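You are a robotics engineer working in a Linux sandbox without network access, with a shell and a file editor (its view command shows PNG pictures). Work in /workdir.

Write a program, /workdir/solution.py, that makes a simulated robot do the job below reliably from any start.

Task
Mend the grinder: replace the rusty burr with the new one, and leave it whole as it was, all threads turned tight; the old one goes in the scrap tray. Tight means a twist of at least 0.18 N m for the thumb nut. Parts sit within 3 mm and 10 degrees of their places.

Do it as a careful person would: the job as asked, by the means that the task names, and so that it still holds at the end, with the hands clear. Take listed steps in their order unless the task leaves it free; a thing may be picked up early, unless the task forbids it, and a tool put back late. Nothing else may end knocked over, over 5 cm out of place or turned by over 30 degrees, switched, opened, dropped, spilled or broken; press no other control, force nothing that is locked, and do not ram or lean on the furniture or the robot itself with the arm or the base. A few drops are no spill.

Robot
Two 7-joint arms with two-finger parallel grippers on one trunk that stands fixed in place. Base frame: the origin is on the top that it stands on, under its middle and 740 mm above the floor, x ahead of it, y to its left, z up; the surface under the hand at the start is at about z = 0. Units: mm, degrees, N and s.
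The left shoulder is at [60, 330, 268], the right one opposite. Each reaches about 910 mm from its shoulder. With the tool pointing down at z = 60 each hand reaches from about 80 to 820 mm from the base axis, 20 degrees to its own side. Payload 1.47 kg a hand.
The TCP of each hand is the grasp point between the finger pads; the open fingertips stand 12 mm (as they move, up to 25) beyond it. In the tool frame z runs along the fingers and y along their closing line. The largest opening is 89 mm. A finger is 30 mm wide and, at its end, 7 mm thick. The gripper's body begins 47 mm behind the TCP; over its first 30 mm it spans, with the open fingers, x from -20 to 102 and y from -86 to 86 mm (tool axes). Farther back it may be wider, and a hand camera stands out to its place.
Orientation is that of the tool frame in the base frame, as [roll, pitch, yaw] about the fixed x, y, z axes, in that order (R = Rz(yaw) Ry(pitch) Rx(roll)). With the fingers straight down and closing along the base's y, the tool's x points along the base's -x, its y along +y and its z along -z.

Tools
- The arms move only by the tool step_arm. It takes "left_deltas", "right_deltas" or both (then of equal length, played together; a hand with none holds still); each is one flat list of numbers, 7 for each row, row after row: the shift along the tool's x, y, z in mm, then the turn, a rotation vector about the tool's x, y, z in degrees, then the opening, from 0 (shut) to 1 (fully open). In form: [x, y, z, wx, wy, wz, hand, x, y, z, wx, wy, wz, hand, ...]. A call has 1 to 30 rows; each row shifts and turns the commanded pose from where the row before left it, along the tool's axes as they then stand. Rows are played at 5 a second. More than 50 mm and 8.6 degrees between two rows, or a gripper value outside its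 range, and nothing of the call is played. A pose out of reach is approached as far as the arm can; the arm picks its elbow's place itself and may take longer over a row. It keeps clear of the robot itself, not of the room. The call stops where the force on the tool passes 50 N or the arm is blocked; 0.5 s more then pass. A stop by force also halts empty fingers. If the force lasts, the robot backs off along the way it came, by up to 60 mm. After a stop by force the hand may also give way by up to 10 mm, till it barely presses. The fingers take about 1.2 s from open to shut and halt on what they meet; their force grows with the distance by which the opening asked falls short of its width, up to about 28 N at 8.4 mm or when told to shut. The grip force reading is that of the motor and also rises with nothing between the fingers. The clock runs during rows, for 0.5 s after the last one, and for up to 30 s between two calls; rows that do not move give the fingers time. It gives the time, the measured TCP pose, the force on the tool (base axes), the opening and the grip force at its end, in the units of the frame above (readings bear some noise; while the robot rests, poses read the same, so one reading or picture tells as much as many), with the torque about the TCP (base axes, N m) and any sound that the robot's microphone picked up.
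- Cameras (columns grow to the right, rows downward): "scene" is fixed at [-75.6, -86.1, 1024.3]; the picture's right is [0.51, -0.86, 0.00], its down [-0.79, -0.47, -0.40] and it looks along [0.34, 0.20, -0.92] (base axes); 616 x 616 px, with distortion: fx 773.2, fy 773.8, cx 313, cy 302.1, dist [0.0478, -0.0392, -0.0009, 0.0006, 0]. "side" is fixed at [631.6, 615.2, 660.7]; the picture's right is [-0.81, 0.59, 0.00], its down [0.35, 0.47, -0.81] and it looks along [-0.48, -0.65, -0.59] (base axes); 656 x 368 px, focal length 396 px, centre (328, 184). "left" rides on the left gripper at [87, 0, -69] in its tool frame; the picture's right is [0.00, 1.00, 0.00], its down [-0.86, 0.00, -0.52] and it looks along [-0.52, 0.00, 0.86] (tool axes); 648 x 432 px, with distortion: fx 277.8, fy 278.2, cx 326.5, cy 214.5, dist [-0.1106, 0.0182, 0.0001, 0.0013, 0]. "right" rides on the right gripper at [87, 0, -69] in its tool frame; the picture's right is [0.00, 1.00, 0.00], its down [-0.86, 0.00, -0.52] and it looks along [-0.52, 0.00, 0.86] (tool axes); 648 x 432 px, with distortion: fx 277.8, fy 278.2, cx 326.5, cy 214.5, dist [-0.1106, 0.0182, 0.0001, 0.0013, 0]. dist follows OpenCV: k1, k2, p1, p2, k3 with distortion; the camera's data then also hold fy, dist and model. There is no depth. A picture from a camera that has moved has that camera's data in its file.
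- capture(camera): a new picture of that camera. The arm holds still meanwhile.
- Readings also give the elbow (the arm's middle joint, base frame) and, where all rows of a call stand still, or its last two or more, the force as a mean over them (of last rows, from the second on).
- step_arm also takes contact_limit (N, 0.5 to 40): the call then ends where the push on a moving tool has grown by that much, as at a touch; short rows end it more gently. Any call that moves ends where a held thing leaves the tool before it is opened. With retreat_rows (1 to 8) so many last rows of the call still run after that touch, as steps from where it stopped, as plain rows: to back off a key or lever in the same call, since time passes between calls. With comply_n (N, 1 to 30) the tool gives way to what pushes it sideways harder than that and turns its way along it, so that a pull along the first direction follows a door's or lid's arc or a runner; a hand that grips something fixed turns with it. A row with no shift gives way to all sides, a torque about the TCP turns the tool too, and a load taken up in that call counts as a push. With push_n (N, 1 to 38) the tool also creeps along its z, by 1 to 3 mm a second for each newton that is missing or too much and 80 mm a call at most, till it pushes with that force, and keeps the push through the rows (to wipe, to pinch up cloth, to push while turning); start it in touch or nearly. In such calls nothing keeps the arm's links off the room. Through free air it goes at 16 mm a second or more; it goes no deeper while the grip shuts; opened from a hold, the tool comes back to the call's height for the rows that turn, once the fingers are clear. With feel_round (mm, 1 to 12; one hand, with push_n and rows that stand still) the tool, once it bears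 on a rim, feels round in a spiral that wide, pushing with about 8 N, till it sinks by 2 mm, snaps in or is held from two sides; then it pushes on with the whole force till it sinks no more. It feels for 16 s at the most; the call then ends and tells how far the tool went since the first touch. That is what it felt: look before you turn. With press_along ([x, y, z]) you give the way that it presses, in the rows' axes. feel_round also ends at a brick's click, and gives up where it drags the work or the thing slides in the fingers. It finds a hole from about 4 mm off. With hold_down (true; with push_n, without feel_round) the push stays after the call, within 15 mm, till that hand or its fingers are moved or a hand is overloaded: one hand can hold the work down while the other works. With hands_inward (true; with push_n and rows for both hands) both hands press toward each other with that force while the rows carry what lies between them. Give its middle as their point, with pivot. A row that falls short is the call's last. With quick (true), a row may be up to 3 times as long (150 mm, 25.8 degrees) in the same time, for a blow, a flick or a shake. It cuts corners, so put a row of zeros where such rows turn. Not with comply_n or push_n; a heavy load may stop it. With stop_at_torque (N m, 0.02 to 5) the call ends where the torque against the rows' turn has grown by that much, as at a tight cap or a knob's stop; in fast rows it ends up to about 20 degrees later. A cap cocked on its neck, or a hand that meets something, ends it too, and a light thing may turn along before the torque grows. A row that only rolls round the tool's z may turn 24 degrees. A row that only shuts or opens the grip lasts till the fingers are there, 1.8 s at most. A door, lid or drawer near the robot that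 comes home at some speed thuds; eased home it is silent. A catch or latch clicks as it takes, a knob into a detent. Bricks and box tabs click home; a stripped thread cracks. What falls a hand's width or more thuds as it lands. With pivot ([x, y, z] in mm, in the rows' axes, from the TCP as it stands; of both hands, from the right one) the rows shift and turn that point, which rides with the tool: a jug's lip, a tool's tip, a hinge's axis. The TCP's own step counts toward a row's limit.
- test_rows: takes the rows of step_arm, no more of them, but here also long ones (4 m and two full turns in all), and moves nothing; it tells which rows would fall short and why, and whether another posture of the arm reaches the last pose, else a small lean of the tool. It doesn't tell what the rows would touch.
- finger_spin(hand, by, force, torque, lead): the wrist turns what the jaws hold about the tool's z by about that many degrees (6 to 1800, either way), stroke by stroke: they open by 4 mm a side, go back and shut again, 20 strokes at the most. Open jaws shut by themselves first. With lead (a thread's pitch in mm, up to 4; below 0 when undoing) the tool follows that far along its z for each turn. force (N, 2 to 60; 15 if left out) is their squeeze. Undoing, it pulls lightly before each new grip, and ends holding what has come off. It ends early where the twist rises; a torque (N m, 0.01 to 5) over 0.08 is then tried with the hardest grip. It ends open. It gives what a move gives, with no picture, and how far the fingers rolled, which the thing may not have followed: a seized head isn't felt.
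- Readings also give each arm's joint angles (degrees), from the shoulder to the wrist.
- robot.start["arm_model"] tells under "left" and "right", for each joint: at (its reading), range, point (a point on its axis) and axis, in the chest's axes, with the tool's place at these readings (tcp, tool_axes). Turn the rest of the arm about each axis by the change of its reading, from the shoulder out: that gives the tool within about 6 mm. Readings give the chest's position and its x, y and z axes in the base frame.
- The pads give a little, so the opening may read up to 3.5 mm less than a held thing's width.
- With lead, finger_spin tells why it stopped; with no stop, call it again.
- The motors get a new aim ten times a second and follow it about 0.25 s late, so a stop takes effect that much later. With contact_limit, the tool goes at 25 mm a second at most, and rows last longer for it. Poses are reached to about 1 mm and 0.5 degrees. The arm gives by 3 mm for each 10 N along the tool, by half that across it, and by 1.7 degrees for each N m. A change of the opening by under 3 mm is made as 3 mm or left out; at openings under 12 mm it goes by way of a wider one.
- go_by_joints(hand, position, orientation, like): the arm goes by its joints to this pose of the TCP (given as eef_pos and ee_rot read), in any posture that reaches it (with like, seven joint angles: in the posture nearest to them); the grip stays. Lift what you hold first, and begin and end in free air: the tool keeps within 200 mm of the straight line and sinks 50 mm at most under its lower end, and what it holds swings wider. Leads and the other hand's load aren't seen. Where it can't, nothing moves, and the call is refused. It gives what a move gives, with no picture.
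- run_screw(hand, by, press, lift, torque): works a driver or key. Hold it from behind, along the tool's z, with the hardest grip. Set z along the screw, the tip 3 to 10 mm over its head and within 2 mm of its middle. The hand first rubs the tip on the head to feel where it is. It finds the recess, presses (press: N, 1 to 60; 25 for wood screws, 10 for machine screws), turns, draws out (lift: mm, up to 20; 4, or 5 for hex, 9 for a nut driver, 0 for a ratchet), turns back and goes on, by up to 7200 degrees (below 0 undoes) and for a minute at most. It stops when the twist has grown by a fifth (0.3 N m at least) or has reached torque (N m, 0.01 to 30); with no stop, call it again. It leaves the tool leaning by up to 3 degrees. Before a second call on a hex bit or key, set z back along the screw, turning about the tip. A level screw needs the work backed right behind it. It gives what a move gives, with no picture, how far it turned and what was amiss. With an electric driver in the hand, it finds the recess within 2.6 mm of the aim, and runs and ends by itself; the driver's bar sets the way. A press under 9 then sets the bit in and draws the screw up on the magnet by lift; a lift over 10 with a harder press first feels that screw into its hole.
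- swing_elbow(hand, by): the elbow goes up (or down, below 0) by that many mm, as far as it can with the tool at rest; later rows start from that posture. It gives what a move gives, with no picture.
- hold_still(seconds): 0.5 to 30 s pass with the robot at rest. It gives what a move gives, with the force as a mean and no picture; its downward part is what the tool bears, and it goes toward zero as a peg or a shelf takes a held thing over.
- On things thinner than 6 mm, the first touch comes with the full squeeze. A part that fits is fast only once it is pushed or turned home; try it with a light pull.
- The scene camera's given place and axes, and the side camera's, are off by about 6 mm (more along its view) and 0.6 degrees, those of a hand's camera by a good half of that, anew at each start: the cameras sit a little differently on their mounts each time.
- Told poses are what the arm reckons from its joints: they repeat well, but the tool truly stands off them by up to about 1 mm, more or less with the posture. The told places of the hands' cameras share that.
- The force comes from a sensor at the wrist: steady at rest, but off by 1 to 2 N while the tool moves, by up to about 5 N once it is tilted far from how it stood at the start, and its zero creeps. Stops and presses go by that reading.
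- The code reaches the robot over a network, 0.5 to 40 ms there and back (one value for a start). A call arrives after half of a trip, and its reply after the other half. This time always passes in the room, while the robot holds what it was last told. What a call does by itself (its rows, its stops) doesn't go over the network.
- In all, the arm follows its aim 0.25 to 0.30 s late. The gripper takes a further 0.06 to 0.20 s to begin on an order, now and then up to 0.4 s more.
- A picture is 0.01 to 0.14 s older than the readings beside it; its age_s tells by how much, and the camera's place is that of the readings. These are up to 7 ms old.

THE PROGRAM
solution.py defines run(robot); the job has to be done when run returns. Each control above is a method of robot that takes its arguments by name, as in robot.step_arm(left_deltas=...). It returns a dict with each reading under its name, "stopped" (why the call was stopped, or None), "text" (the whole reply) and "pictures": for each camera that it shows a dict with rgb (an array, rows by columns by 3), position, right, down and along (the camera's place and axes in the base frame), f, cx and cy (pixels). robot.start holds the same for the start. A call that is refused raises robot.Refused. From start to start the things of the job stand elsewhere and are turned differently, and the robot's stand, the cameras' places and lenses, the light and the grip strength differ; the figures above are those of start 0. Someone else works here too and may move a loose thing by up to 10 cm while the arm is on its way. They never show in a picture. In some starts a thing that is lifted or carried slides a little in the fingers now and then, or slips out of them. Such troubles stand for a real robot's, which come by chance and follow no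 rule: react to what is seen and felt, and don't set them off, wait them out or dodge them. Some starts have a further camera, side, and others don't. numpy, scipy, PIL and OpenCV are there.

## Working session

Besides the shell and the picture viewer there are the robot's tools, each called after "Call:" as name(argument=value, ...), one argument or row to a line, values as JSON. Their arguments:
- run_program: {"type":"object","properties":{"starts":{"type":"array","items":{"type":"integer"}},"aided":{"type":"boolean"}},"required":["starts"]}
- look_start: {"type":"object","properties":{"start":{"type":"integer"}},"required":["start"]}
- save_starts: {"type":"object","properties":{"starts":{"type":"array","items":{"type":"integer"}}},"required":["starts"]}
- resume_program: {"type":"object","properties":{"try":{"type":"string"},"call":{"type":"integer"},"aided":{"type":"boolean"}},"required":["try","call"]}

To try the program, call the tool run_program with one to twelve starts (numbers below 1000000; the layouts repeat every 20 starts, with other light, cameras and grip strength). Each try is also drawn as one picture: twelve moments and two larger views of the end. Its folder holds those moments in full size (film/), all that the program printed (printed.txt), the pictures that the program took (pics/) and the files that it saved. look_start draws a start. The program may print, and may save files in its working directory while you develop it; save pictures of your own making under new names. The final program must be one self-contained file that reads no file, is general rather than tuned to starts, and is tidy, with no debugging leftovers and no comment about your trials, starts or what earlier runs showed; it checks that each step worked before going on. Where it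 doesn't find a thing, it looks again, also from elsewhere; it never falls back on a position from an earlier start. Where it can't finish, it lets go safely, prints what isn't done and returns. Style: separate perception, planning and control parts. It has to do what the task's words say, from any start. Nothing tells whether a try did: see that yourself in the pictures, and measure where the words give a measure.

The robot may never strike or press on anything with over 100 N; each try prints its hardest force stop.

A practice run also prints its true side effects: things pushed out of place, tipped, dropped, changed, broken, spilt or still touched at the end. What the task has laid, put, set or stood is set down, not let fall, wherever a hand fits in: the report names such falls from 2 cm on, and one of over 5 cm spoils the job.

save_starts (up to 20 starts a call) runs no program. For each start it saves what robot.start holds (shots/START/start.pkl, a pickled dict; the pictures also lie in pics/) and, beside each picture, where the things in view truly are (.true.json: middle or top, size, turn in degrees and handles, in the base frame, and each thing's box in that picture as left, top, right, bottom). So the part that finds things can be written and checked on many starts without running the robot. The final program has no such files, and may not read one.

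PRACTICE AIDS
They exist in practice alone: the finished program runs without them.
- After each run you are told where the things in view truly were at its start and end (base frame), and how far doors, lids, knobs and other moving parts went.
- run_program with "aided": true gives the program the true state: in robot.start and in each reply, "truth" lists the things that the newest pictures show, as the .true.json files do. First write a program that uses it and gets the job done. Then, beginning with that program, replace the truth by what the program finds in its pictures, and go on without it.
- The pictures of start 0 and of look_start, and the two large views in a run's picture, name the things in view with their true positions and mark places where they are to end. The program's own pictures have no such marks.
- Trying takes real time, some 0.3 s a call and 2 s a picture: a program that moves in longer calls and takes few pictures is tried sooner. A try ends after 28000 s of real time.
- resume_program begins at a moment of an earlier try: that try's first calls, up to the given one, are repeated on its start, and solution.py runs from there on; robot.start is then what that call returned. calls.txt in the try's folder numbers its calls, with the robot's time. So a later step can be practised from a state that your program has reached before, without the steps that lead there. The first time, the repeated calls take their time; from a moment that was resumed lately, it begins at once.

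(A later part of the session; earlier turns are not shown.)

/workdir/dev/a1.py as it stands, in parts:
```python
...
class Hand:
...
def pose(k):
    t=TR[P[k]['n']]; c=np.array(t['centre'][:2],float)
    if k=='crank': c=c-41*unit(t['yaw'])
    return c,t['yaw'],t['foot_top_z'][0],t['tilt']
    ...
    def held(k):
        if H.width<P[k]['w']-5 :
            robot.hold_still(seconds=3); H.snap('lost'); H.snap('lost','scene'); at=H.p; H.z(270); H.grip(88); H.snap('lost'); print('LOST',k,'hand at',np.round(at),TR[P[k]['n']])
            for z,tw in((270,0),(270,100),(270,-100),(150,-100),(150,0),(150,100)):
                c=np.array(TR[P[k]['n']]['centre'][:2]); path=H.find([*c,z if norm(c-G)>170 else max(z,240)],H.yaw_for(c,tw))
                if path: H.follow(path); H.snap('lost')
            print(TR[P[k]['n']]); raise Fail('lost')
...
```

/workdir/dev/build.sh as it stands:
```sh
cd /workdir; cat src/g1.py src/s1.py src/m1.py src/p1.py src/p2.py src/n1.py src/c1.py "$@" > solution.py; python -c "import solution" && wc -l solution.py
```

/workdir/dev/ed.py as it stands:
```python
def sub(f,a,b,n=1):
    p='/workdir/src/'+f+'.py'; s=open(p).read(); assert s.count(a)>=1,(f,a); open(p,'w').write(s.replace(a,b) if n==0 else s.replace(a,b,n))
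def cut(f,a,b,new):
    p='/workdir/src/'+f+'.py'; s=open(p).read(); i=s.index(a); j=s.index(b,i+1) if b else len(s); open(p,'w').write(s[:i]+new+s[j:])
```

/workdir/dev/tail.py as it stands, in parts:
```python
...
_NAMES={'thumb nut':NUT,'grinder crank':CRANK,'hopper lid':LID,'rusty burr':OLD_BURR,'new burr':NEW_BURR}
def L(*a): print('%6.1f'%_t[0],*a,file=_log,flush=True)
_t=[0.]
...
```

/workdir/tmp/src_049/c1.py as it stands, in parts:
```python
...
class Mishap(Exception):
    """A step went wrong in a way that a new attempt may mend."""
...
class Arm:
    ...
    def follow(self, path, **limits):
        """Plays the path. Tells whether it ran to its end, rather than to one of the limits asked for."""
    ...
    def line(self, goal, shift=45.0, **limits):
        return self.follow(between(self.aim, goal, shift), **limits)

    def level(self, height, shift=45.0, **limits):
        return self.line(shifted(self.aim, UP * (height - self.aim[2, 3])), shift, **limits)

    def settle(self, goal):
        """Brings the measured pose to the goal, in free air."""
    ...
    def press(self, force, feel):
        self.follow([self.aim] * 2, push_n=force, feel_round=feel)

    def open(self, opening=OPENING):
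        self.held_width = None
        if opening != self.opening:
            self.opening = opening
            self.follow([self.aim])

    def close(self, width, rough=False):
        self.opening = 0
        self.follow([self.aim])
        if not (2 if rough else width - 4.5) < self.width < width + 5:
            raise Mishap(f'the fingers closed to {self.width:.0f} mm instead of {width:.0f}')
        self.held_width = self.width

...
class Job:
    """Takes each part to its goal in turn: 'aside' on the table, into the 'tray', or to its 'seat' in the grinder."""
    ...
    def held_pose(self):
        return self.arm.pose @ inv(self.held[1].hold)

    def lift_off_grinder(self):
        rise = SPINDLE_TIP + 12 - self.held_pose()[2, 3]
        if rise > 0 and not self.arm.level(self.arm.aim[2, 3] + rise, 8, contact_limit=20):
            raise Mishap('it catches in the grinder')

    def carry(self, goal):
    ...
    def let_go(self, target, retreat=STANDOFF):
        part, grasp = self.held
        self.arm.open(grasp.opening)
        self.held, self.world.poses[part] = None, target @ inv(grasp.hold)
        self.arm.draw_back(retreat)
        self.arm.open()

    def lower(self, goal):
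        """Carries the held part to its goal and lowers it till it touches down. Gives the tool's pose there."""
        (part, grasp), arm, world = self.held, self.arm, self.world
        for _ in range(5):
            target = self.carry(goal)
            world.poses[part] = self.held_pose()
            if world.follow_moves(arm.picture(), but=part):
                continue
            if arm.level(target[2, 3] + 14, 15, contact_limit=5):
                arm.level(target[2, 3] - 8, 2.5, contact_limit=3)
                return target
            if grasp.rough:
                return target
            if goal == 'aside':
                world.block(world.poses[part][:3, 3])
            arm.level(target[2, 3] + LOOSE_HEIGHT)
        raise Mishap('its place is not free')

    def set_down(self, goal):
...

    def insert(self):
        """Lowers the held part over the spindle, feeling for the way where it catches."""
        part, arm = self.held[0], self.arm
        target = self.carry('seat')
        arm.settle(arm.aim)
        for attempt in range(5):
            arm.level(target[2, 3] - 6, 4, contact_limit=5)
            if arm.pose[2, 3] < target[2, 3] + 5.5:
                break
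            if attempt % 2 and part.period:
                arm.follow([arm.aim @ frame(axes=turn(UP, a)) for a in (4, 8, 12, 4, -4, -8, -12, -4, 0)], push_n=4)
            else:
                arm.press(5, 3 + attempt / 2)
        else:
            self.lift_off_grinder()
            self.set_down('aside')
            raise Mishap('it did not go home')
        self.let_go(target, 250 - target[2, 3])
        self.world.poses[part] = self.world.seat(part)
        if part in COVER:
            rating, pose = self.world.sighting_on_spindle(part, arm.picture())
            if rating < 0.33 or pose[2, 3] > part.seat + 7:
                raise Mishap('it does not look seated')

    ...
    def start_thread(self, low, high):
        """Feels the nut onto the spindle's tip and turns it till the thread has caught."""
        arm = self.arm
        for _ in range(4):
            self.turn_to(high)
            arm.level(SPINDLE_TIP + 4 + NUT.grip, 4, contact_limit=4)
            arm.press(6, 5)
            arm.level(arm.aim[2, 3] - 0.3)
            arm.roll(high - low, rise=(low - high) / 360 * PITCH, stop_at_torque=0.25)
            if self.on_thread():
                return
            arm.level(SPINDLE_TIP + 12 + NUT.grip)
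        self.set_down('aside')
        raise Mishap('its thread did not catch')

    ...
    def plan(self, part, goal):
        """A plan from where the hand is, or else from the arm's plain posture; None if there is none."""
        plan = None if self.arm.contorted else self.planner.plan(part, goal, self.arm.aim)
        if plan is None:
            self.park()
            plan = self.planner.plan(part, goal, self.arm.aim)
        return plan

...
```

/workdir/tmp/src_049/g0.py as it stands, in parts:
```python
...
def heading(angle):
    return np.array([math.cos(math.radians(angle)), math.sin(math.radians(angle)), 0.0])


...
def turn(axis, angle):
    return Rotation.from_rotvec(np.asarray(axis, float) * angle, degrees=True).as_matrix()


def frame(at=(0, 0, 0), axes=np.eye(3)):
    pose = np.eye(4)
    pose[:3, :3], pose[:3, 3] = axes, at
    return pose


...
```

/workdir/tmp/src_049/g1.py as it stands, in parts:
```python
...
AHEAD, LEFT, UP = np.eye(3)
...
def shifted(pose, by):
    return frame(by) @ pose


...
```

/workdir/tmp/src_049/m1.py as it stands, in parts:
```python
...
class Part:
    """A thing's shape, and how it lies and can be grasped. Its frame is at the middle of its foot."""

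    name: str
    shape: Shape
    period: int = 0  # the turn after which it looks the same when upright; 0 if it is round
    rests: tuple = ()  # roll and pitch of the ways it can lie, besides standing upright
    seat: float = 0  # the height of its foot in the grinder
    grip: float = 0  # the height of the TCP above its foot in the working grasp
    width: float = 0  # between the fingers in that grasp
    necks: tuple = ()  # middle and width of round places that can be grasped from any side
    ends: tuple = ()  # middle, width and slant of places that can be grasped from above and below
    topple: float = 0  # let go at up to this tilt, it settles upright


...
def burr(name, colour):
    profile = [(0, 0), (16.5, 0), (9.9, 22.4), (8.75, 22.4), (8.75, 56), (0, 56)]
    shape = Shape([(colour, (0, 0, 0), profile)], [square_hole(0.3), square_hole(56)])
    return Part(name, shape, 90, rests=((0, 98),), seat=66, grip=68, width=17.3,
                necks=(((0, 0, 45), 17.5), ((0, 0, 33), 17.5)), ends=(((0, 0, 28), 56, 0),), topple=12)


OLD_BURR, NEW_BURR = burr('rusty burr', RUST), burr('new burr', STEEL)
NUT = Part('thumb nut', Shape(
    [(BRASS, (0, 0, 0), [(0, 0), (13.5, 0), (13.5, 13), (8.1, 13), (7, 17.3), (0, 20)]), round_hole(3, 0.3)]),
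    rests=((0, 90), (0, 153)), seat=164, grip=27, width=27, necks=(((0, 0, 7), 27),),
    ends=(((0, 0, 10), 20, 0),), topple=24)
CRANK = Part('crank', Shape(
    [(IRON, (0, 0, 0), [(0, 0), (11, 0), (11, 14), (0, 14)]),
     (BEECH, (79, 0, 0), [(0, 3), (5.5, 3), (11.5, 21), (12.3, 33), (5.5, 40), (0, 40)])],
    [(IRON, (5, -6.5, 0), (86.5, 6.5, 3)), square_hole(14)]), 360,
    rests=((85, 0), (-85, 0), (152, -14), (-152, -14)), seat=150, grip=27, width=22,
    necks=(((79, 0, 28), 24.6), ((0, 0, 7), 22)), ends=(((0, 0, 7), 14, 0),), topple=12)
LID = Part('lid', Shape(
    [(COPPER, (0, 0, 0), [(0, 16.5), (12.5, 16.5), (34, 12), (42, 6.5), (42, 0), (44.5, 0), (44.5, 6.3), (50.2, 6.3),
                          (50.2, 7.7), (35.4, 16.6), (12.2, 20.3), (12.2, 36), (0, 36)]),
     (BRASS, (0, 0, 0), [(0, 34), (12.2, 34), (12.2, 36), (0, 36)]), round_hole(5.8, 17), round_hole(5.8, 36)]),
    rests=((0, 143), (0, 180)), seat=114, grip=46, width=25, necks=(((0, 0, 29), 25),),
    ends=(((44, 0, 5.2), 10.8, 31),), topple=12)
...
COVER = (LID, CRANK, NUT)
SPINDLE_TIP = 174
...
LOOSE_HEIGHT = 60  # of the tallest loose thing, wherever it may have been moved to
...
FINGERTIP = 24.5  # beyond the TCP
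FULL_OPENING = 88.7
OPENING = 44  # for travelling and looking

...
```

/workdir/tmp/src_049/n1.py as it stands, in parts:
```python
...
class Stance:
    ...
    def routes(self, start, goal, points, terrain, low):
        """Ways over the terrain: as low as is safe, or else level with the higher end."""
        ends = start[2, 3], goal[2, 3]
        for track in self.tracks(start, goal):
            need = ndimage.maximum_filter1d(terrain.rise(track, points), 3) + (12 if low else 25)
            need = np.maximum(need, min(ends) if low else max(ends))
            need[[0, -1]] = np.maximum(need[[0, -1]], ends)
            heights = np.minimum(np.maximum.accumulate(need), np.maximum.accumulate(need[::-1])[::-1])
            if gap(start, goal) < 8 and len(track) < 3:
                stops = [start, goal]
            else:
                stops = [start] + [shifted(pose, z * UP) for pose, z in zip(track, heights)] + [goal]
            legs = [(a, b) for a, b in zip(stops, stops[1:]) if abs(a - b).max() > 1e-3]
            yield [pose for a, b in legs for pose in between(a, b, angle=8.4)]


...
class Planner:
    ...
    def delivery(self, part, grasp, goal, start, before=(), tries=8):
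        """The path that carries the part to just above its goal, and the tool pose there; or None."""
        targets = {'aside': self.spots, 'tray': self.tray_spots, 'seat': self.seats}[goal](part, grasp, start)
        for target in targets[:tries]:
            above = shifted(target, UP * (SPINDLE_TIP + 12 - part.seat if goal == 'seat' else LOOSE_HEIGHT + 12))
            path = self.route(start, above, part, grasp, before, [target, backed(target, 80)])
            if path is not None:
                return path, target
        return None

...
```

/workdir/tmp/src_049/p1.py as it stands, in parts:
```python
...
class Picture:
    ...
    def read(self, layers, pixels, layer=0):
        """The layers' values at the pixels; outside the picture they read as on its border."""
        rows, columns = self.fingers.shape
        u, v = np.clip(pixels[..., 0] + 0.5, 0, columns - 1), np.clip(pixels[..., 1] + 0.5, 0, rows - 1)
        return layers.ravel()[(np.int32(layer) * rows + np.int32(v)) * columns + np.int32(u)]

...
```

```bash
cd /workdir && cat dev/ed.py && cat dev/drop2.py && python - <<'EOF'
exec(open('/workdir/dev/ed.py').read())
sub('m1',"""    grip: float = 0  # the height of the TCP above its foot in the working grasp
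""","""    collar: float = 0  # the height above its foot of its top round the spindle
    grip: float = 0  # the height of the TCP above its foot in the working grasp
""")
sub('m1',"rests=((0, 98),), seat=66, grip=68,","rests=((0, 98),), seat=66, collar=56, grip=68,")
sub('m1',"seat=150, grip=27,","seat=150, collar=14, grip=27,")
sub('m1',"seat=114, grip=46,","seat=114, collar=36, grip=46,")
sub('m1',"""FULL_OPENING = 88.7
""","""SLIDE = 15  # how far a part can slide down in the fingers before it falls
FULL_OPENING = 88.7
""")
sub('n1',"+ (12 if low else 25)","+ (SLIDE if low else 25)")
sub('n1',"UP * (SPINDLE_TIP + 12 - part.seat if goal == 'seat' else LOOSE_HEIGHT + 12))","UP * (SLIDE + (SPINDLE_TIP - part.seat if goal == 'seat' else LOOSE_HEIGHT)))")
sub('c1',"rise = SPINDLE_TIP + 12 - self.held_pose()","rise = SPINDLE_TIP + SLIDE - self.held_pose()")
sub('c1',"arm.level(target[2, 3] + 14, 15, contact_limit=5)","arm.level(target[2, 3] + SLIDE, 15, contact_limit=5)")
sub('c1',"arm.level(SPINDLE_TIP + 12 + NUT.grip)","arm.level(SPINDLE_TIP + SLIDE + NUT.grip)")
cut('c1',"    def insert(self):","        self.let_go(target, 250 - target[2, 3])",'''    def regrasp(self, home):
        """Lets go of the part on the spindle, touches its top and takes it again, which undoes any slide."""
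        (part, grasp), arm = self.held, self.arm
        depth = part.collar + FINGERTIP - grasp.hold[2, 3]
        arm.open(grasp.opening)
        arm.level(arm.aim[2, 3] + depth + 4)
        arm.open(round(part.width) - 5)
        arm.level(home + depth - 5, 2.5, contact_limit=4)
        top = arm.pose[2, 3]
        arm.level(top + 2)
        arm.open(grasp.opening)
        arm.level(max(home, top - depth), 5, contact_limit=6)
        arm.close(part.width)

    def ease_down(self, home):
        """Lowers the held part over the spindle, feeling for the way where it catches. Tells whether it got home."""
        part, arm, regrasped = self.held[0], self.arm, False
        for attempt in range(5):
            arm.level(home - 6, 4, contact_limit=5)
            if 3 <= arm.pose[2, 3] - home < SLIDE and not regrasped:  # it is caught, or home and low in the fingers
                self.regrasp(home)
                regrasped = True
            if arm.pose[2, 3] < home + 3 + regrasped:
                return True
            if attempt % 2 and part.period:
                arm.follow([arm.aim @ frame(axes=turn(UP, a)) for a in (4, 8, 12, 4, -4, -8, -12, -4, 0)], push_n=4)
            else:
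                arm.press(5, 3 + attempt / 2)
        return False

    def insert(self):
        """Carries the held part to the spindle and seats it."""
        part, arm = self.held[0], self.arm
        target = self.carry('seat')
        arm.settle(arm.aim)
        if not self.ease_down(target[2, 3]):
            self.lift_off_grinder()
            self.set_down('aside')
            raise Mishap('it did not go home')
''')
EOF
grep -n -A48 "def regrasp(self" src/c1.py
```

```text
def sub(f,a,b,n=1):
    p='/workdir/src/'+f+'.py'; s=open(p).read(); assert s.count(a)>=1,(f,a); open(p,'w').write(s.replace(a,b) if n==0 else s.replace(a,b,n))
def cut(f,a,b,new):
    p='/workdir/src/'+f+'.py'; s=open(p).read(); i=s.index(a); j=s.index(b,i+1) if b else len(s); open(p,'w').write(s[:i]+new+s[j:])

# ======== dev only: let parts go over the grinder
_rng=[None]; _drops={}; _carry=Job.carry
def _carry2(self,goal):
    part,grasp=self.held; arm=self.arm
    if _rng[0] is None: _rng[0]=np.random.default_rng(int(abs(self.robot.start['pictures']['scene']['position'][0])*10)+SEED)
    r=_rng[0]; hp=self.held_pose()
    if not _drops.get(part) and tilt_of(hp)<5 and (goal=='seat' or self.world.over_grinder(part,hp)) and r.random()<(PBURR if part.period==90 else POTHER):
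        if goal=='seat': _carry(self,goal)
        _drops[part]=1; d=r.uniform(6,45 if part.period==90 else 70)*heading(r.uniform(0,360))
        arm.line(shifted(arm.aim,d)); arm.open(grasp.opening); self.robot.hold_still(seconds=1.0)
        L('DROPPED',part.name,goal,d.round()); raise Mishap('dropped on purpose')
    return _carry(self,goal)
Job.carry=_carry2
SEED,PBURR,POTHER=0,0.8,0.4
447:    def regrasp(self, home):
448-        """Lets go of the part on the spindle, touches its top and takes it again, which undoes any slide."""
449-        (part, grasp), arm = self.held, self.arm
450-        depth = part.collar + FINGERTIP - grasp.hold[2, 3]
451-        arm.open(grasp.opening)
452-        arm.level(arm.aim[2, 3] + depth + 4)
453-        arm.open(round(part.width) - 5)
454-        arm.level(home + depth - 5, 2.5, contact_limit=4)
455-        top = arm.pose[2, 3]
456-        arm.level(top + 2)
457-        arm.open(grasp.opening)
458-        arm.level(max(home, top - depth), 5, contact_limit=6)
459-        arm.close(part.width)
460-
461-    def ease_down(self, home):
462-        """Lowers the held part over the spindle, feeling for the way where it catches. Tells whether it got home."""
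463-        part, arm, regrasped = self.held[0], self.arm, False
464-        for attempt in range(5):
465-            arm.level(home - 6, 4, contact_limit=5)
466-            if 3 <= arm.pose[2, 3] - home < SLIDE and not regrasped:  # it is caught, or home and low in the fingers
467-                self.regrasp(home)
468-                regrasped = True
469-            if arm.pose[2, 3] < home + 3 + regrasped:
470-                return True
471-            if attempt % 2 and part.period:
472-                arm.follow([arm.aim @ frame(axes=turn(UP, a)) for a in (4, 8, 12, 4, -4, -8, -12, -4, 0)], push_n=4)
473-            else:
474-                arm.press(5, 3 + attempt / 2)
475-        return False
476-
477-    def insert(self):
478-        """Carries the held part to the spindle and seats it."""
479-        part, arm = self.held[0], self.arm
480-        target = self.carry('seat')
481-        arm.settle(arm.aim)
482-        if not self.ease_down(target[2, 3]):
483-            self.lift_off_grinder()
484-            self.set_down('aside')
485-            raise Mishap('it did not go home')
486-        self.let_go(target, 250 - target[2, 3])
487-        self.world.poses[part] = self.world.seat(part)
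488-        if part in COVER:
489-            rating, pose = self.world.sighting_on_spindle(part, arm.picture())
490-            if rating < 0.33 or pose[2, 3] > part.seat + 7:
491-                raise Mishap('it does not look seated')
492-
493-    # ---- the thumb nut
494-
495-    def stroke(self):
```

```bash
cd /workdir && cat > dev/slide.py <<'EOF'

# ======== dev only: shallow grasps and off-centre insertions, repeated
_rng=[None]; _pick=Job.pick; _carry=Job.carry; _ins=Job.insert; _info={}
def R(self):
    if _rng[0] is None: _rng[0]=np.random.default_rng(int(abs(self.robot.start['pictures']['scene']['position'][0])*10))
    return _rng[0]
def _pick2(self,part,plan):
    r=R(self); s=0
    if plan.goal=='seat' and part is not NUT and r.random()<0.65: s=r.uniform(2,{LID:10,CRANK:7}.get(part,8))
    _info['s']=s
    ok=_pick(self,part,replace(plan,grasp=replace(plan.grasp,hold=shifted(plan.grasp.hold,s*UP))))
    if ok: self.held=part,replace(self.held[1],hold=shifted(self.held[1].hold,-s*UP))
    return ok
Job.pick=_pick2
def _carry2(self,goal):
    t=_carry(self,goal); r=R(self); d=0*UP
    if goal=='seat' and self.held[0] is not NUT and r.random()<0.6:
        d=r.uniform(0.8,2.2)*heading(r.uniform(0,360)); self.arm.line(shifted(self.arm.aim,d))
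    _info['d']=norm(d); return shifted(t,d)
Job.carry=_carry2
_rg=Job.regrasp
def _rg2(self,home):
    e=self.arm.pose[2,3]-home; part=self.held[0]; t=lambda:[_T.get(n) for n,p in _NAMES.items() if p is part][0]
    z0=t()['centre'][2]; _rg(self,home)
    L('REGRASP',part.name,'excess %.1f -> %.1f'%(e,self.arm.pose[2,3]-home),'true z %.1f -> %.1f'%(z0,t()['centre'][2]),'tilt',t()['tilt'])
Job.regrasp=_rg2
def _ins2(self):
    part=self.held[0]; t0=_t[0]
    try: _ins(self)
    finally:
        t=[_T.get(n) for n,p in _NAMES.items() if p is part][0]
        L('INSERTED',part.name,'slide %.1f off %.1f'%(_info['s'],_info['d']),'true z',t['centre'][2],'tilt',t['tilt'],'dt %.0f'%(_t[0]-t0))
Job.insert=_ins2
def _steps(self):
    s=[(f'take the {p.name} off',p,'aside') for p in COVER[::-1]]+[('old',OLD_BURR,'tray')]
    for p in (NEW_BURR,LID,CRANK): s+=[('fit',p,'seat'),('off',p,'aside')]*3+[('fit',p,'seat')]
    return s+[('nut',NUT,'seat')]
Job.steps=_steps
EOF
bash dev/build.sh dev/tail.py dev/slide.py
```

```text
2094 solution.py
```

Call:
run_program(
  starts=[100,103,105,107,114,118],
  aided=true,
)

```text
start 100: the program ran to its end; ended at 1046 s after 785 calls; force stops 0; side effects: none; picture: runs/054_start100/film.png
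truly, at the start (base frame, mm): new burr middle [150.0, -14.0, 28.0], turned 39.0 degrees; hopper lid middle [270.0, 120.0, 132.0], turned -90.0 degrees; grinder crank middle [270.0, 79.0, 170.0], turned -90.0 degrees; thumb nut middle [270.0, 120.0, 174.0], turned -90.0 degrees; scrap tray top [251.0, -123.0, 4.0], turned 88.0 degrees; grinder leaflet middle [534.0, 61.0, 133.0], turned -101.0 degrees; grounds drawer middle [255.0, 120.0, 24.0], slid to 0.0 (shut 0.0, open 60.0); scrap tray middle [251.0, -123.0, 14.0], turned 88.0 degrees
truly, at the end (base frame, mm): new burr middle [270.0, 119.0, 94.0], turned 0.0 degrees; hopper lid middle [270.0, 120.0, 132.0], turned -91.0 degrees; grinder crank middle [268.0, 80.0, 170.0], turned -93.0 degrees; thumb nut middle [270.0, 120.0, 174.0], turned -31.0 degrees; rusty burr middle [252.0, -122.0, 32.0], turned -122.0 degrees; scrap tray top [251.0, -123.0, 4.0], turned 88.0 degrees; scrap tray middle [251.0, -123.0, 14.0], turned 88.0 degrees; grounds drawer middle [255.0, 120.0, 24.0], slid to 0.0 (shut 0.0, open 60.0); grinder leaflet middle [534.0, 61.0, 133.0], turned -101.0 degrees
truly, parts that move: grounds drawer slides from 0 (shut) to 60 (open) mm: 0 at the start, 0 to 0 on the way, 0 at the end
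Done: the new burr is in, the thumb nut is tight and the rusty burr is in the scrap tray.
t 1046 real 1183 cpu 65 pics 54 tests 176

start 103: the program ran to its end; ended at 1013 s after 776 calls; force stops 0; side effects: none; picture: runs/054_start103/film.png
truly, at the start (base frame, mm): new burr middle [345.0, -3.0, 28.0], turned 38.0 degrees; hopper lid middle [270.0, 120.0, 132.0], turned -90.0 degrees; grinder crank middle [270.0, 79.0, 170.0], turned -90.0 degrees; thumb nut middle [270.0, 120.0, 174.0], turned -90.0 degrees; scrap tray top [209.0, -38.0, 4.0], turned 20.0 degrees; grounds drawer middle [255.0, 120.0, 24.0], slid to 0.0 (shut 0.0, open 60.0); grinder leaflet middle [612.0, 162.0, 133.0], turned -87.0 degrees
truly, at the end (base frame, mm): new burr middle [270.0, 120.0, 94.0], turned 90.0 degrees; hopper lid middle [271.0, 120.0, 132.0], turned -90.0 degrees; grinder crank middle [268.0, 80.0, 170.0], turned -93.0 degrees; thumb nut middle [270.0, 120.0, 174.0], turned -32.0 degrees; rusty burr middle [211.0, -35.0, 32.0], turned -100.0 degrees; scrap tray top [209.0, -38.0, 4.0], turned 20.0 degrees; scrap tray middle [209.0, -38.0, 14.0], turned 20.0 degrees; grounds drawer middle [255.0, 120.0, 24.0], slid to 0.0 (shut 0.0, open 60.0)
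truly, parts that move: grounds drawer slides from 0 (shut) to 60 (open) mm: 0 at the start, 0 to 0 on the way, 0 at the end
thumb nut: it is not where it was
Done: the new burr is in, the thumb nut is tight and the rusty burr is in the scrap tray.
t 1013 real 1193 cpu 73 pics 59 tests 181

start 105: the program ran to its end; ended at 1668 s after 1239 calls; force stops 0; side effects: none; picture: runs/054_start105/film.png
truly, at the start (base frame, mm): new burr middle [289.0, 107.0, 28.0], turned 135.0 degrees; hopper lid middle [220.0, 270.0, 132.0], turned -90.0 degrees; grinder crank middle [220.0, 229.0, 170.0], turned -90.0 degrees; thumb nut middle [220.0, 270.0, 174.0], turned -90.0 degrees; scrap tray top [270.0, -40.0, 4.0], turned -90.0 degrees; grinder leaflet middle [498.0, 150.0, 133.0], turned -96.0 degrees; scrap tray middle [270.0, -40.0, 14.0], turned -90.0 degrees; grounds drawer middle [205.0, 270.0, 24.0], slid to 0.0 (shut 0.0, open 60.0)
truly, at the end (base frame, mm): new burr middle [220.0, 269.0, 94.0], turned -90.0 degrees; hopper lid middle [219.0, 270.0, 132.0], turned -90.0 degrees; grinder crank middle [218.0, 230.0, 170.0], turned -93.0 degrees; thumb nut middle [220.0, 270.0, 174.0], turned -67.0 degrees; rusty burr middle [269.0, -40.0, 32.0], turned -118.0 degrees; scrap tray top [270.0, -40.0, 4.0], turned -90.0 degrees; scrap tray middle [270.0, -40.0, 14.0], turned -90.0 degrees; grinder leaflet middle [498.0, 150.0, 133.0], turned -96.0 degrees; grounds drawer middle [205.0, 270.0, 24.0], slid to 0.0 (shut 0.0, open 60.0)
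truly, parts that move: grounds drawer slides from 0 (shut) to 60 (open) mm: 0 at the start, 0 to 0 on the way, 0 at the end
new burr: the fingers closed to 0 mm instead of 17
new burr: it slipped from the fingers
new burr: it slipped from the fingers
new burr: it slipped from the fingers
new burr: the hand met something
lid: it slipped from the fingers
crank: it slipped from the fingers
crank: it slipped from the fingers
crank: it slipped from the fingers
Done: the new burr is in, the thumb nut is tight and the rusty burr is in the scrap tray.
t 1668 real 1834 cpu 189 pics 126 tests 306

start 107: the program ran to its end; ended at 1005 s after 749 calls; force stops 0; side effects: none; picture: runs/054_start107/film.png
truly, at the start (base frame, mm): new burr middle [342.0, -24.0, 28.0], turned -63.0 degrees; hopper lid middle [270.0, 70.0, 132.0], turned -90.0 degrees; grinder crank middle [270.0, 29.0, 170.0], turned -90.0 degrees; thumb nut middle [270.0, 70.0, 174.0], turned -90.0 degrees; scrap tray top [320.0, -240.0, 4.0], turned -90.0 degrees; grinder leaflet middle [541.0, 113.0, 133.0], turned -100.0 degrees; grounds drawer middle [255.0, 70.0, 24.0], slid to 0.0 (shut 0.0, open 60.0); scrap tray middle [320.0, -240.0, 14.0], turned -90.0 degrees
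truly, at the end (base frame, mm): new burr middle [270.0, 69.0, 94.0], turned 0.0 degrees; hopper lid middle [271.0, 70.0, 132.0], turned -90.0 degrees; grinder crank middle [268.0, 30.0, 170.0], turned -93.0 degrees; thumb nut middle [270.0, 70.0, 174.0], turned -171.0 degrees; rusty burr middle [324.0, -239.0, 32.0], turned -120.0 degrees; scrap tray top [320.0, -240.0, 4.0], turned -90.0 degrees; scrap tray middle [320.0, -240.0, 14.0], turned -90.0 degrees; grounds drawer middle [255.0, 70.0, 24.0], slid to 0.0 (shut 0.0, open 60.0)
truly, parts that move: grounds drawer slides from 0 (shut) to 60 (open) mm: 0 at the start, 0 to 0 on the way, 0 at the end
lid: it is not where it was
Done: the new burr is in, the thumb nut is tight and the rusty burr is in the scrap tray.
t 1005 real 1181 cpu 70 pics 59 tests 181

start 114: the program ran to its end; ended at 1025 s after 778 calls; force stops 0; side effects: none; picture: runs/054_start114/film.png
truly, at the start (base frame, mm): new burr middle [228.0, -32.0, 28.0], turned -147.0 degrees; hopper lid middle [270.0, 120.0, 132.0], turned -90.0 degrees; grinder crank middle [270.0, 79.0, 170.0], turned -90.0 degrees; thumb nut middle [270.0, 120.0, 174.0], turned -90.0 degrees; scrap tray top [320.0, -190.0, 4.0], turned -90.0 degrees; grinder leaflet middle [529.0, 166.0, 133.0], turned -78.0 degrees; grounds drawer middle [255.0, 120.0, 24.0], slid to 0.0 (shut 0.0, open 60.0); scrap tray middle [320.0, -190.0, 14.0], turned -90.0 degrees
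truly, at the end (base frame, mm): new burr middle [270.0, 120.0, 94.0], turned -180.0 degrees; hopper lid middle [270.0, 119.0, 132.0], turned -90.0 degrees; grinder crank middle [268.0, 80.0, 170.0], turned -93.0 degrees; thumb nut middle [270.0, 120.0, 174.0], turned 176.0 degrees; rusty burr middle [321.0, -188.0, 32.0], turned -120.0 degrees; scrap tray top [320.0, -190.0, 4.0], turned -90.0 degrees; scrap tray middle [320.0, -190.0, 14.0], turned -90.0 degrees; grounds drawer middle [255.0, 120.0, 24.0], slid to 0.0 (shut 0.0, open 60.0)
truly, parts that move: grounds drawer slides from 0 (shut) to 60 (open) mm: 0 at the start, 0 to 0 on the way, 0 at the end
Done: the new burr is in, the thumb nut is tight and the rusty burr is in the scrap tray.
t 1025 real 1171 cpu 64 pics 55 tests 176

start 118: the program ran to its end; ended at 1048 s after 787 calls; force stops 0; side effects: none; picture: runs/054_start118/film.png
truly, at the start (base frame, mm): new burr middle [174.0, -20.0, 28.0], turned -84.0 degrees; hopper lid middle [220.0, 120.0, 132.0], turned -90.0 degrees; grinder crank middle [220.0, 79.0, 170.0], turned -90.0 degrees; thumb nut middle [220.0, 120.0, 174.0], turned -90.0 degrees; scrap tray top [323.0, -83.0, 4.0], turned 63.0 degrees; scrap tray middle [323.0, -83.0, 14.0], turned 63.0 degrees; grinder leaflet middle [572.0, 70.0, 133.0], turned -87.0 degrees; grounds drawer middle [205.0, 120.0, 24.0], slid to 0.0 (shut 0.0, open 60.0)
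truly, at the end (base frame, mm): new burr middle [220.0, 120.0, 94.0], turned -90.0 degrees; hopper lid middle [221.0, 120.0, 132.0], turned -90.0 degrees; grinder crank middle [218.0, 80.0, 170.0], turned -93.0 degrees; thumb nut middle [220.0, 120.0, 174.0], turned -27.0 degrees; rusty burr middle [324.0, -81.0, 32.0], turned -117.0 degrees; scrap tray top [323.0, -83.0, 4.0], turned 63.0 degrees; scrap tray middle [323.0, -83.0, 14.0], turned 63.0 degrees; grinder leaflet middle [572.0, 70.0, 133.0], turned -87.0 degrees; grounds drawer middle [205.0, 120.0, 24.0], slid to 0.0 (shut 0.0, open 60.0)
truly, parts that move: grounds drawer slides from 0 (shut) to 60 (open) mm: 0 at the start, 0 to 0 on the way, 0 at the end
crank: it slipped from the fingers
Done: the new burr is in, the thumb nut is tight and the rusty burr is in the scrap tray.
t 1048 real 1225 cpu 75 pics 59 tests 180
```

```bash
cd /workdir; for d in runs/054_*; do echo $d; grep "REGRASP\|INSERTED\|insert.*RAISED\|passed its" $d/log.txt | cut -c1-110 | sed 's/  */ /g'; done
```

```text
runs/054_start100
 309.1 REGRASP new burr excess 3.1 -> 0.1 true z 94.0 -> 94.0 tilt 0
 313.5 INSERTED new burr slide 2.9 off 1.4 true z 94.0 tilt 0 dt 34
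 367.3 REGRASP new burr excess 5.0 -> 0.7 true z 94.0 -> 94.0 tilt 0
 371.7 INSERTED new burr slide 4.8 off 0.0 true z 94.0 tilt 0 dt 24
 429.0 REGRASP new burr excess 4.5 -> 0.5 true z 94.0 -> 94.0 tilt 0
 434.0 INSERTED new burr slide 4.5 off 1.4 true z 94.0 tilt 0 dt 25
 497.7 REGRASP new burr excess 6.1 -> 0.7 true z 94.0 -> 94.0 tilt 0
 502.3 INSERTED new burr slide 5.8 off 2.0 true z 94.0 tilt 0 dt 34
 533.4 REGRASP lid excess 8.4 -> 0.7 true z 132.0 -> 133.0 tilt 0
 537.2 INSERTED lid slide 8.7 off 1.5 true z 132.0 tilt 0 dt 22
 604.8 REGRASP lid excess 9.2 -> 0.3 true z 135.0 -> 132.0 tilt 0
 608.5 INSERTED lid slide 6.5 off 1.4 true z 132.0 tilt 0 dt 21
 659.1 REGRASP lid excess 5.4 -> 0.3 true z 132.0 -> 132.0 tilt 0
 663.1 INSERTED lid slide 5.9 off 2.2 true z 132.0 tilt 0 dt 22
 706.7 INSERTED lid slide 0.0 off 1.9 true z 132.0 tilt 0 dt 14
 741.9 REGRASP crank excess 4.2 -> 0.9 true z 170.0 -> 166.0 tilt 8
 745.7 INSERTED crank slide 4.1 off 0.0 true z 166.0 tilt 8 dt 23
 795.9 REGRASP crank excess 6.3 -> 1.1 true z 170.0 -> 166.0 tilt 8
 799.7 INSERTED crank slide 6.6 off 0.0 true z 166.0 tilt 8 dt 23
 848.7 REGRASP crank excess 12.3 -> 1.5 true z 179.0 -> 166.0 tilt 8
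 852.9 INSERTED crank slide 3.5 off 1.8 true z 166.0 tilt 8 dt 23
 903.5 REGRASP crank excess 5.1 -> 1.2 true z 170.0 -> 166.0 tilt 8
 907.3 INSERTED crank slide 5.2 off 0.0 true z 166.0 tilt 8 dt 23
runs/054_start103
 287.0 INSERTED new burr slide 0.0 off 0.9 true z 94.0 tilt 0 dt 18
 365.1 REGRASP new burr excess 6.8 -> 1.5 true z 94.0 -> 94.0 tilt 0
 369.7 INSERTED new burr slide 7.3 off 1.3 true z 94.0 tilt 0 dt 47
 435.1 INSERTED new burr slide 0.0 off 2.0 true z 94.0 tilt 0 dt 28
 493.3 REGRASP new burr excess 6.2 -> 1.0 true z 94.0 -> 94.0 tilt 0
 497.7 INSERTED new burr slide 6.2 off 0.0 true z 94.0 tilt 0 dt 26
 528.6 REGRASP lid excess 9.1 -> 0.9 true z 132.0 -> 132.0 tilt 0
 532.4 INSERTED lid slide 9.2 off 0.9 true z 132.0 tilt 0 dt 22
 575.9 INSERTED lid slide 0.0 off 0.0 true z 132.0 tilt 0 dt 12
 627.7 REGRASP lid excess 11.8 -> 0.6 true z 144.0 -> 132.0 tilt 0
 631.7 INSERTED lid slide 0.0 off 1.2 true z 132.0 tilt 0 dt 24
 677.2 INSERTED lid slide 0.0 off 0.0 true z 132.0 tilt 0 dt 12
 705.1 REGRASP crank excess 3.5 -> 0.7 true z 170.0 -> 166.0 tilt 8
 708.9 INSERTED crank slide 3.3 off 0.0 true z 166.0 tilt 8 dt 18
 754.6 REGRASP crank excess 12.1 -> 1.0 true z 179.0 -> 166.0 tilt 8
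 758.4 INSERTED crank slide 3.1 off 1.4 true z 166.0 tilt 8 dt 20
 803.8 REGRASP crank excess 14.1 -> 1.0 true z 178.0 -> 166.0 tilt 8
 807.6 INSERTED crank slide 4.8 off 2.0 true z 166.0 tilt 8 dt 20
 856.6 REGRASP crank excess 5.3 -> 1.0 true z 170.0 -> 166.0 tilt 8
 860.5 INSERTED crank slide 5.2 off 0.9 true z 166.0 tilt 8 dt 24
runs/054_start105
 376.7 REGRASP new burr excess 4.1 -> 0.2 true z 94.0 -> 94.0 tilt 0
 381.4 INSERTED new burr slide 4.2 off 0.0 true z 94.0 tilt 0 dt 26
 419.1 insert RAISED Mishap('it slipped from the fingers')
 419.1 INSERTED new burr slide 5.1 off 0.0 true z 13.0 tilt 98 dt 2
 563.9 insert RAISED Mishap('it slipped from the fingers')
 563.9 INSERTED new burr slide 3.4 off 0.0 true z 15.0 tilt 95 dt 3
 727.5 REGRASP new burr excess 6.8 -> 1.0 true z 94.0 -> 94.0 tilt 0
 732.2 INSERTED new burr slide 6.6 off 0.0 true z 94.0 tilt 0 dt 26
 815.5 REGRASP new burr excess 4.9 -> -0.1 true z 94.0 -> 94.0 tilt 0
 820.6 INSERTED new burr slide 2.0 off 2.2 true z 94.0 tilt 0 dt 51
 874.8 INSERTED new burr slide 0.0 off 1.3 true z 94.0 tilt 0 dt 19
 912.2 REGRASP lid excess 6.7 -> 0.2 true z 132.0 -> 132.0 tilt 0
 916.4 INSERTED lid slide 7.0 off 0.0 true z 132.0 tilt 0 dt 27
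 969.6 REGRASP lid excess 4.9 -> 0.8 true z 132.0 -> 132.0 tilt 0
 973.8 INSERTED lid slide 5.0 off 1.8 true z 132.0 tilt 0 dt 24
1030.2 REGRASP lid excess 8.3 -> 1.0 true z 132.0 -> 132.0 tilt 0
1034.4 INSERTED lid slide 8.4 off 1.7 true z 132.0 tilt 0 dt 28
1072.2 insert RAISED Mishap('it slipped from the fingers')
1072.2 INSERTED lid slide 6.1 off 0.0 true z 18.0 tilt 0 dt 1
1122.3 INSERTED lid slide 0.0 off 1.6 true z 132.0 tilt 0 dt 16
1140.8 insert RAISED Mishap('it slipped from the fingers')
1140.8 INSERTED crank slide 2.8 off 1.6 true z 11.0 tilt 146 dt 2
1205.6 insert RAISED Mishap('it slipped from the fingers')
1205.6 INSERTED crank slide 4.0 off 0.0 true z 20.0 tilt 0 dt 2
1253.1 INSERTED crank slide 0.0 off 0.0 true z 166.0 tilt 8 dt 11
1301.3 REGRASP crank excess 5.7 -> 0.5 true z 170.0 -> 166.0 tilt 8
1305.3 INSERTED crank slide 5.6 off 0.0 true z 166.0 tilt 8 dt 20
1452.8 INSERTED crank slide 0.0 off 1.9 true z 166.0 tilt 8 dt 13
1496.6 INSERTED crank slide 2.1 off 0.0 true z 166.0 tilt 8 dt 11
runs/054_start107
 291.6 INSERTED new burr slide 2.7 off 0.0 true z 94.0 tilt 0 dt 17
 341.8 INSERTED new burr slide 2.1 off 0.0 true z 94.0 tilt 0 dt 15
 395.6 INSERTED new burr slide 2.6 off 0.0 true z 94.0 tilt 0 dt 18
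 468.4 INSERTED new burr slide 0.0 off 0.9 true z 94.0 tilt 0 dt 38
 527.1 INSERTED lid slide 2.1 off 1.4 true z 132.0 tilt 0 dt 18
 582.7 REGRASP lid excess 6.7 -> 1.1 true z 132.0 -> 132.0 tilt 0
 586.8 INSERTED lid slide 6.6 off 1.5 true z 132.0 tilt 0 dt 28
 640.6 INSERTED lid slide 3.0 off 1.8 true z 132.0 tilt 0 dt 19
 693.4 INSERTED lid slide 0.0 off 1.8 true z 132.0 tilt 0 dt 19
 721.5 INSERTED crank slide 0.0 off 0.0 true z 166.0 tilt 8 dt 13
 773.0 REGRASP crank excess 5.4 -> 1.5 true z 170.0 -> 166.0 tilt 8
 776.9 INSERTED crank slide 5.0 off 0.0 true z 166.0 tilt 8 dt 22
 830.6 REGRASP crank excess 7.6 -> 1.2 true z 168.0 -> 166.0 tilt 9
 834.5 INSERTED crank slide 6.8 off 2.0 true z 166.0 tilt 9 dt 28
 876.6 INSERTED crank slide 0.0 off 2.0 true z 166.0 tilt 8 dt 12
runs/054_start114
 310.3 REGRASP new burr excess 5.8 -> 0.8 true z 94.0 -> 94.0 tilt 0
 315.0 INSERTED new burr slide 6.3 off 2.0 true z 94.0 tilt 0 dt 41
 381.2 INSERTED new burr slide 0.0 off 0.0 true z 94.0 tilt 0 dt 32
 436.1 INSERTED new burr slide 2.0 off 0.9 true z 94.0 tilt 0 dt 16
 492.1 REGRASP new burr excess 5.9 -> 0.2 true z 94.0 -> 94.0 tilt 0
 497.3 INSERTED new burr slide 5.7 off 0.0 true z 94.0 tilt 0 dt 26
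 527.1 INSERTED lid slide 0.0 off 1.6 true z 132.0 tilt 0 dt 15
 579.6 REGRASP lid excess 4.6 -> 1.0 true z 132.0 -> 132.0 tilt 0
 583.7 INSERTED lid slide 4.8 off 0.0 true z 132.0 tilt 0 dt 24
 632.9 REGRASP lid excess 4.1 -> 0.5 true z 132.0 -> 132.0 tilt 0
 637.8 INSERTED lid slide 4.2 off 0.0 true z 132.0 tilt 0 dt 23
 682.1 INSERTED lid slide 0.0 off 1.5 true z 132.0 tilt 0 dt 12
 708.4 INSERTED crank slide 0.0 off 0.0 true z 166.0 tilt 8 dt 12
 758.8 REGRASP crank excess 13.1 -> 1.5 true z 180.0 -> 166.0 tilt 8
 762.7 INSERTED crank slide 3.5 off 2.2 true z 166.0 tilt 8 dt 21
 813.9 REGRASP crank excess 4.0 -> 1.0 true z 170.0 -> 166.0 tilt 8
 817.8 INSERTED crank slide 3.6 off 1.2 true z 166.0 tilt 8 dt 23
 869.5 REGRASP crank excess 9.0 -> 1.8 true z 179.0 -> 166.0 tilt 8
 873.5 INSERTED crank slide 0.0 off 1.9 true z 166.0 tilt 8 dt 23
runs/054_start118
 299.6 REGRASP new burr excess 5.4 -> 0.3 true z 94.0 -> 94.0 tilt 0
 304.0 INSERTED new burr slide 5.1 off 1.5 true z 94.0 tilt 0 dt 35
 367.7 INSERTED new burr slide 0.0 off 1.1 true z 94.0 tilt 0 dt 27
 432.3 REGRASP new burr excess 6.5 -> 0.8 true z 94.0 -> 94.0 tilt 0
 436.8 INSERTED new burr slide 6.3 off 0.0 true z 94.0 tilt 0 dt 34
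 488.6 INSERTED new burr slide 0.0 off 0.0 true z 94.0 tilt 0 dt 16
 524.2 REGRASP lid excess 11.0 -> 1.3 true z 132.0 -> 132.0 tilt 0
 528.3 INSERTED lid slide 7.7 off 1.1 true z 132.0 tilt 0 dt 25
 575.9 INSERTED lid slide 0.0 off 0.0 true z 132.0 tilt 0 dt 14
 619.2 INSERTED lid slide 0.0 off 0.0 true z 132.0 tilt 0 dt 11
 665.3 INSERTED lid slide 5.1 off 1.0 true z 132.0 tilt 0 dt 13
 680.3 insert RAISED Mishap('it slipped from the fingers')
 680.3 INSERTED crank slide 4.8 off 1.0 true z 20.0 tilt 0 dt 1
 731.4 REGRASP crank excess 7.1 -> 0.8 true z 170.0 -> 166.0 tilt 8
 735.2 INSERTED crank slide 7.0 off 1.4 true z 166.0 tilt 8 dt 22
 786.3 REGRASP crank excess 13.0 -> 15.9 true z 180.0 -> 170.0 tilt 17
 816.4 INSERTED crank slide 2.1 off 1.7 true z 165.0 tilt 10 dt 47
 857.9 INSERTED crank slide 0.0 off 0.0 true z 166.0 tilt 8 dt 10
 909.2 REGRASP crank excess 4.4 -> 0.9 true z 170.0 -> 166.0 tilt 8
 913.1 INSERTED crank slide 4.3 off 1.2 true z 166.0 tilt 8 dt 23
```

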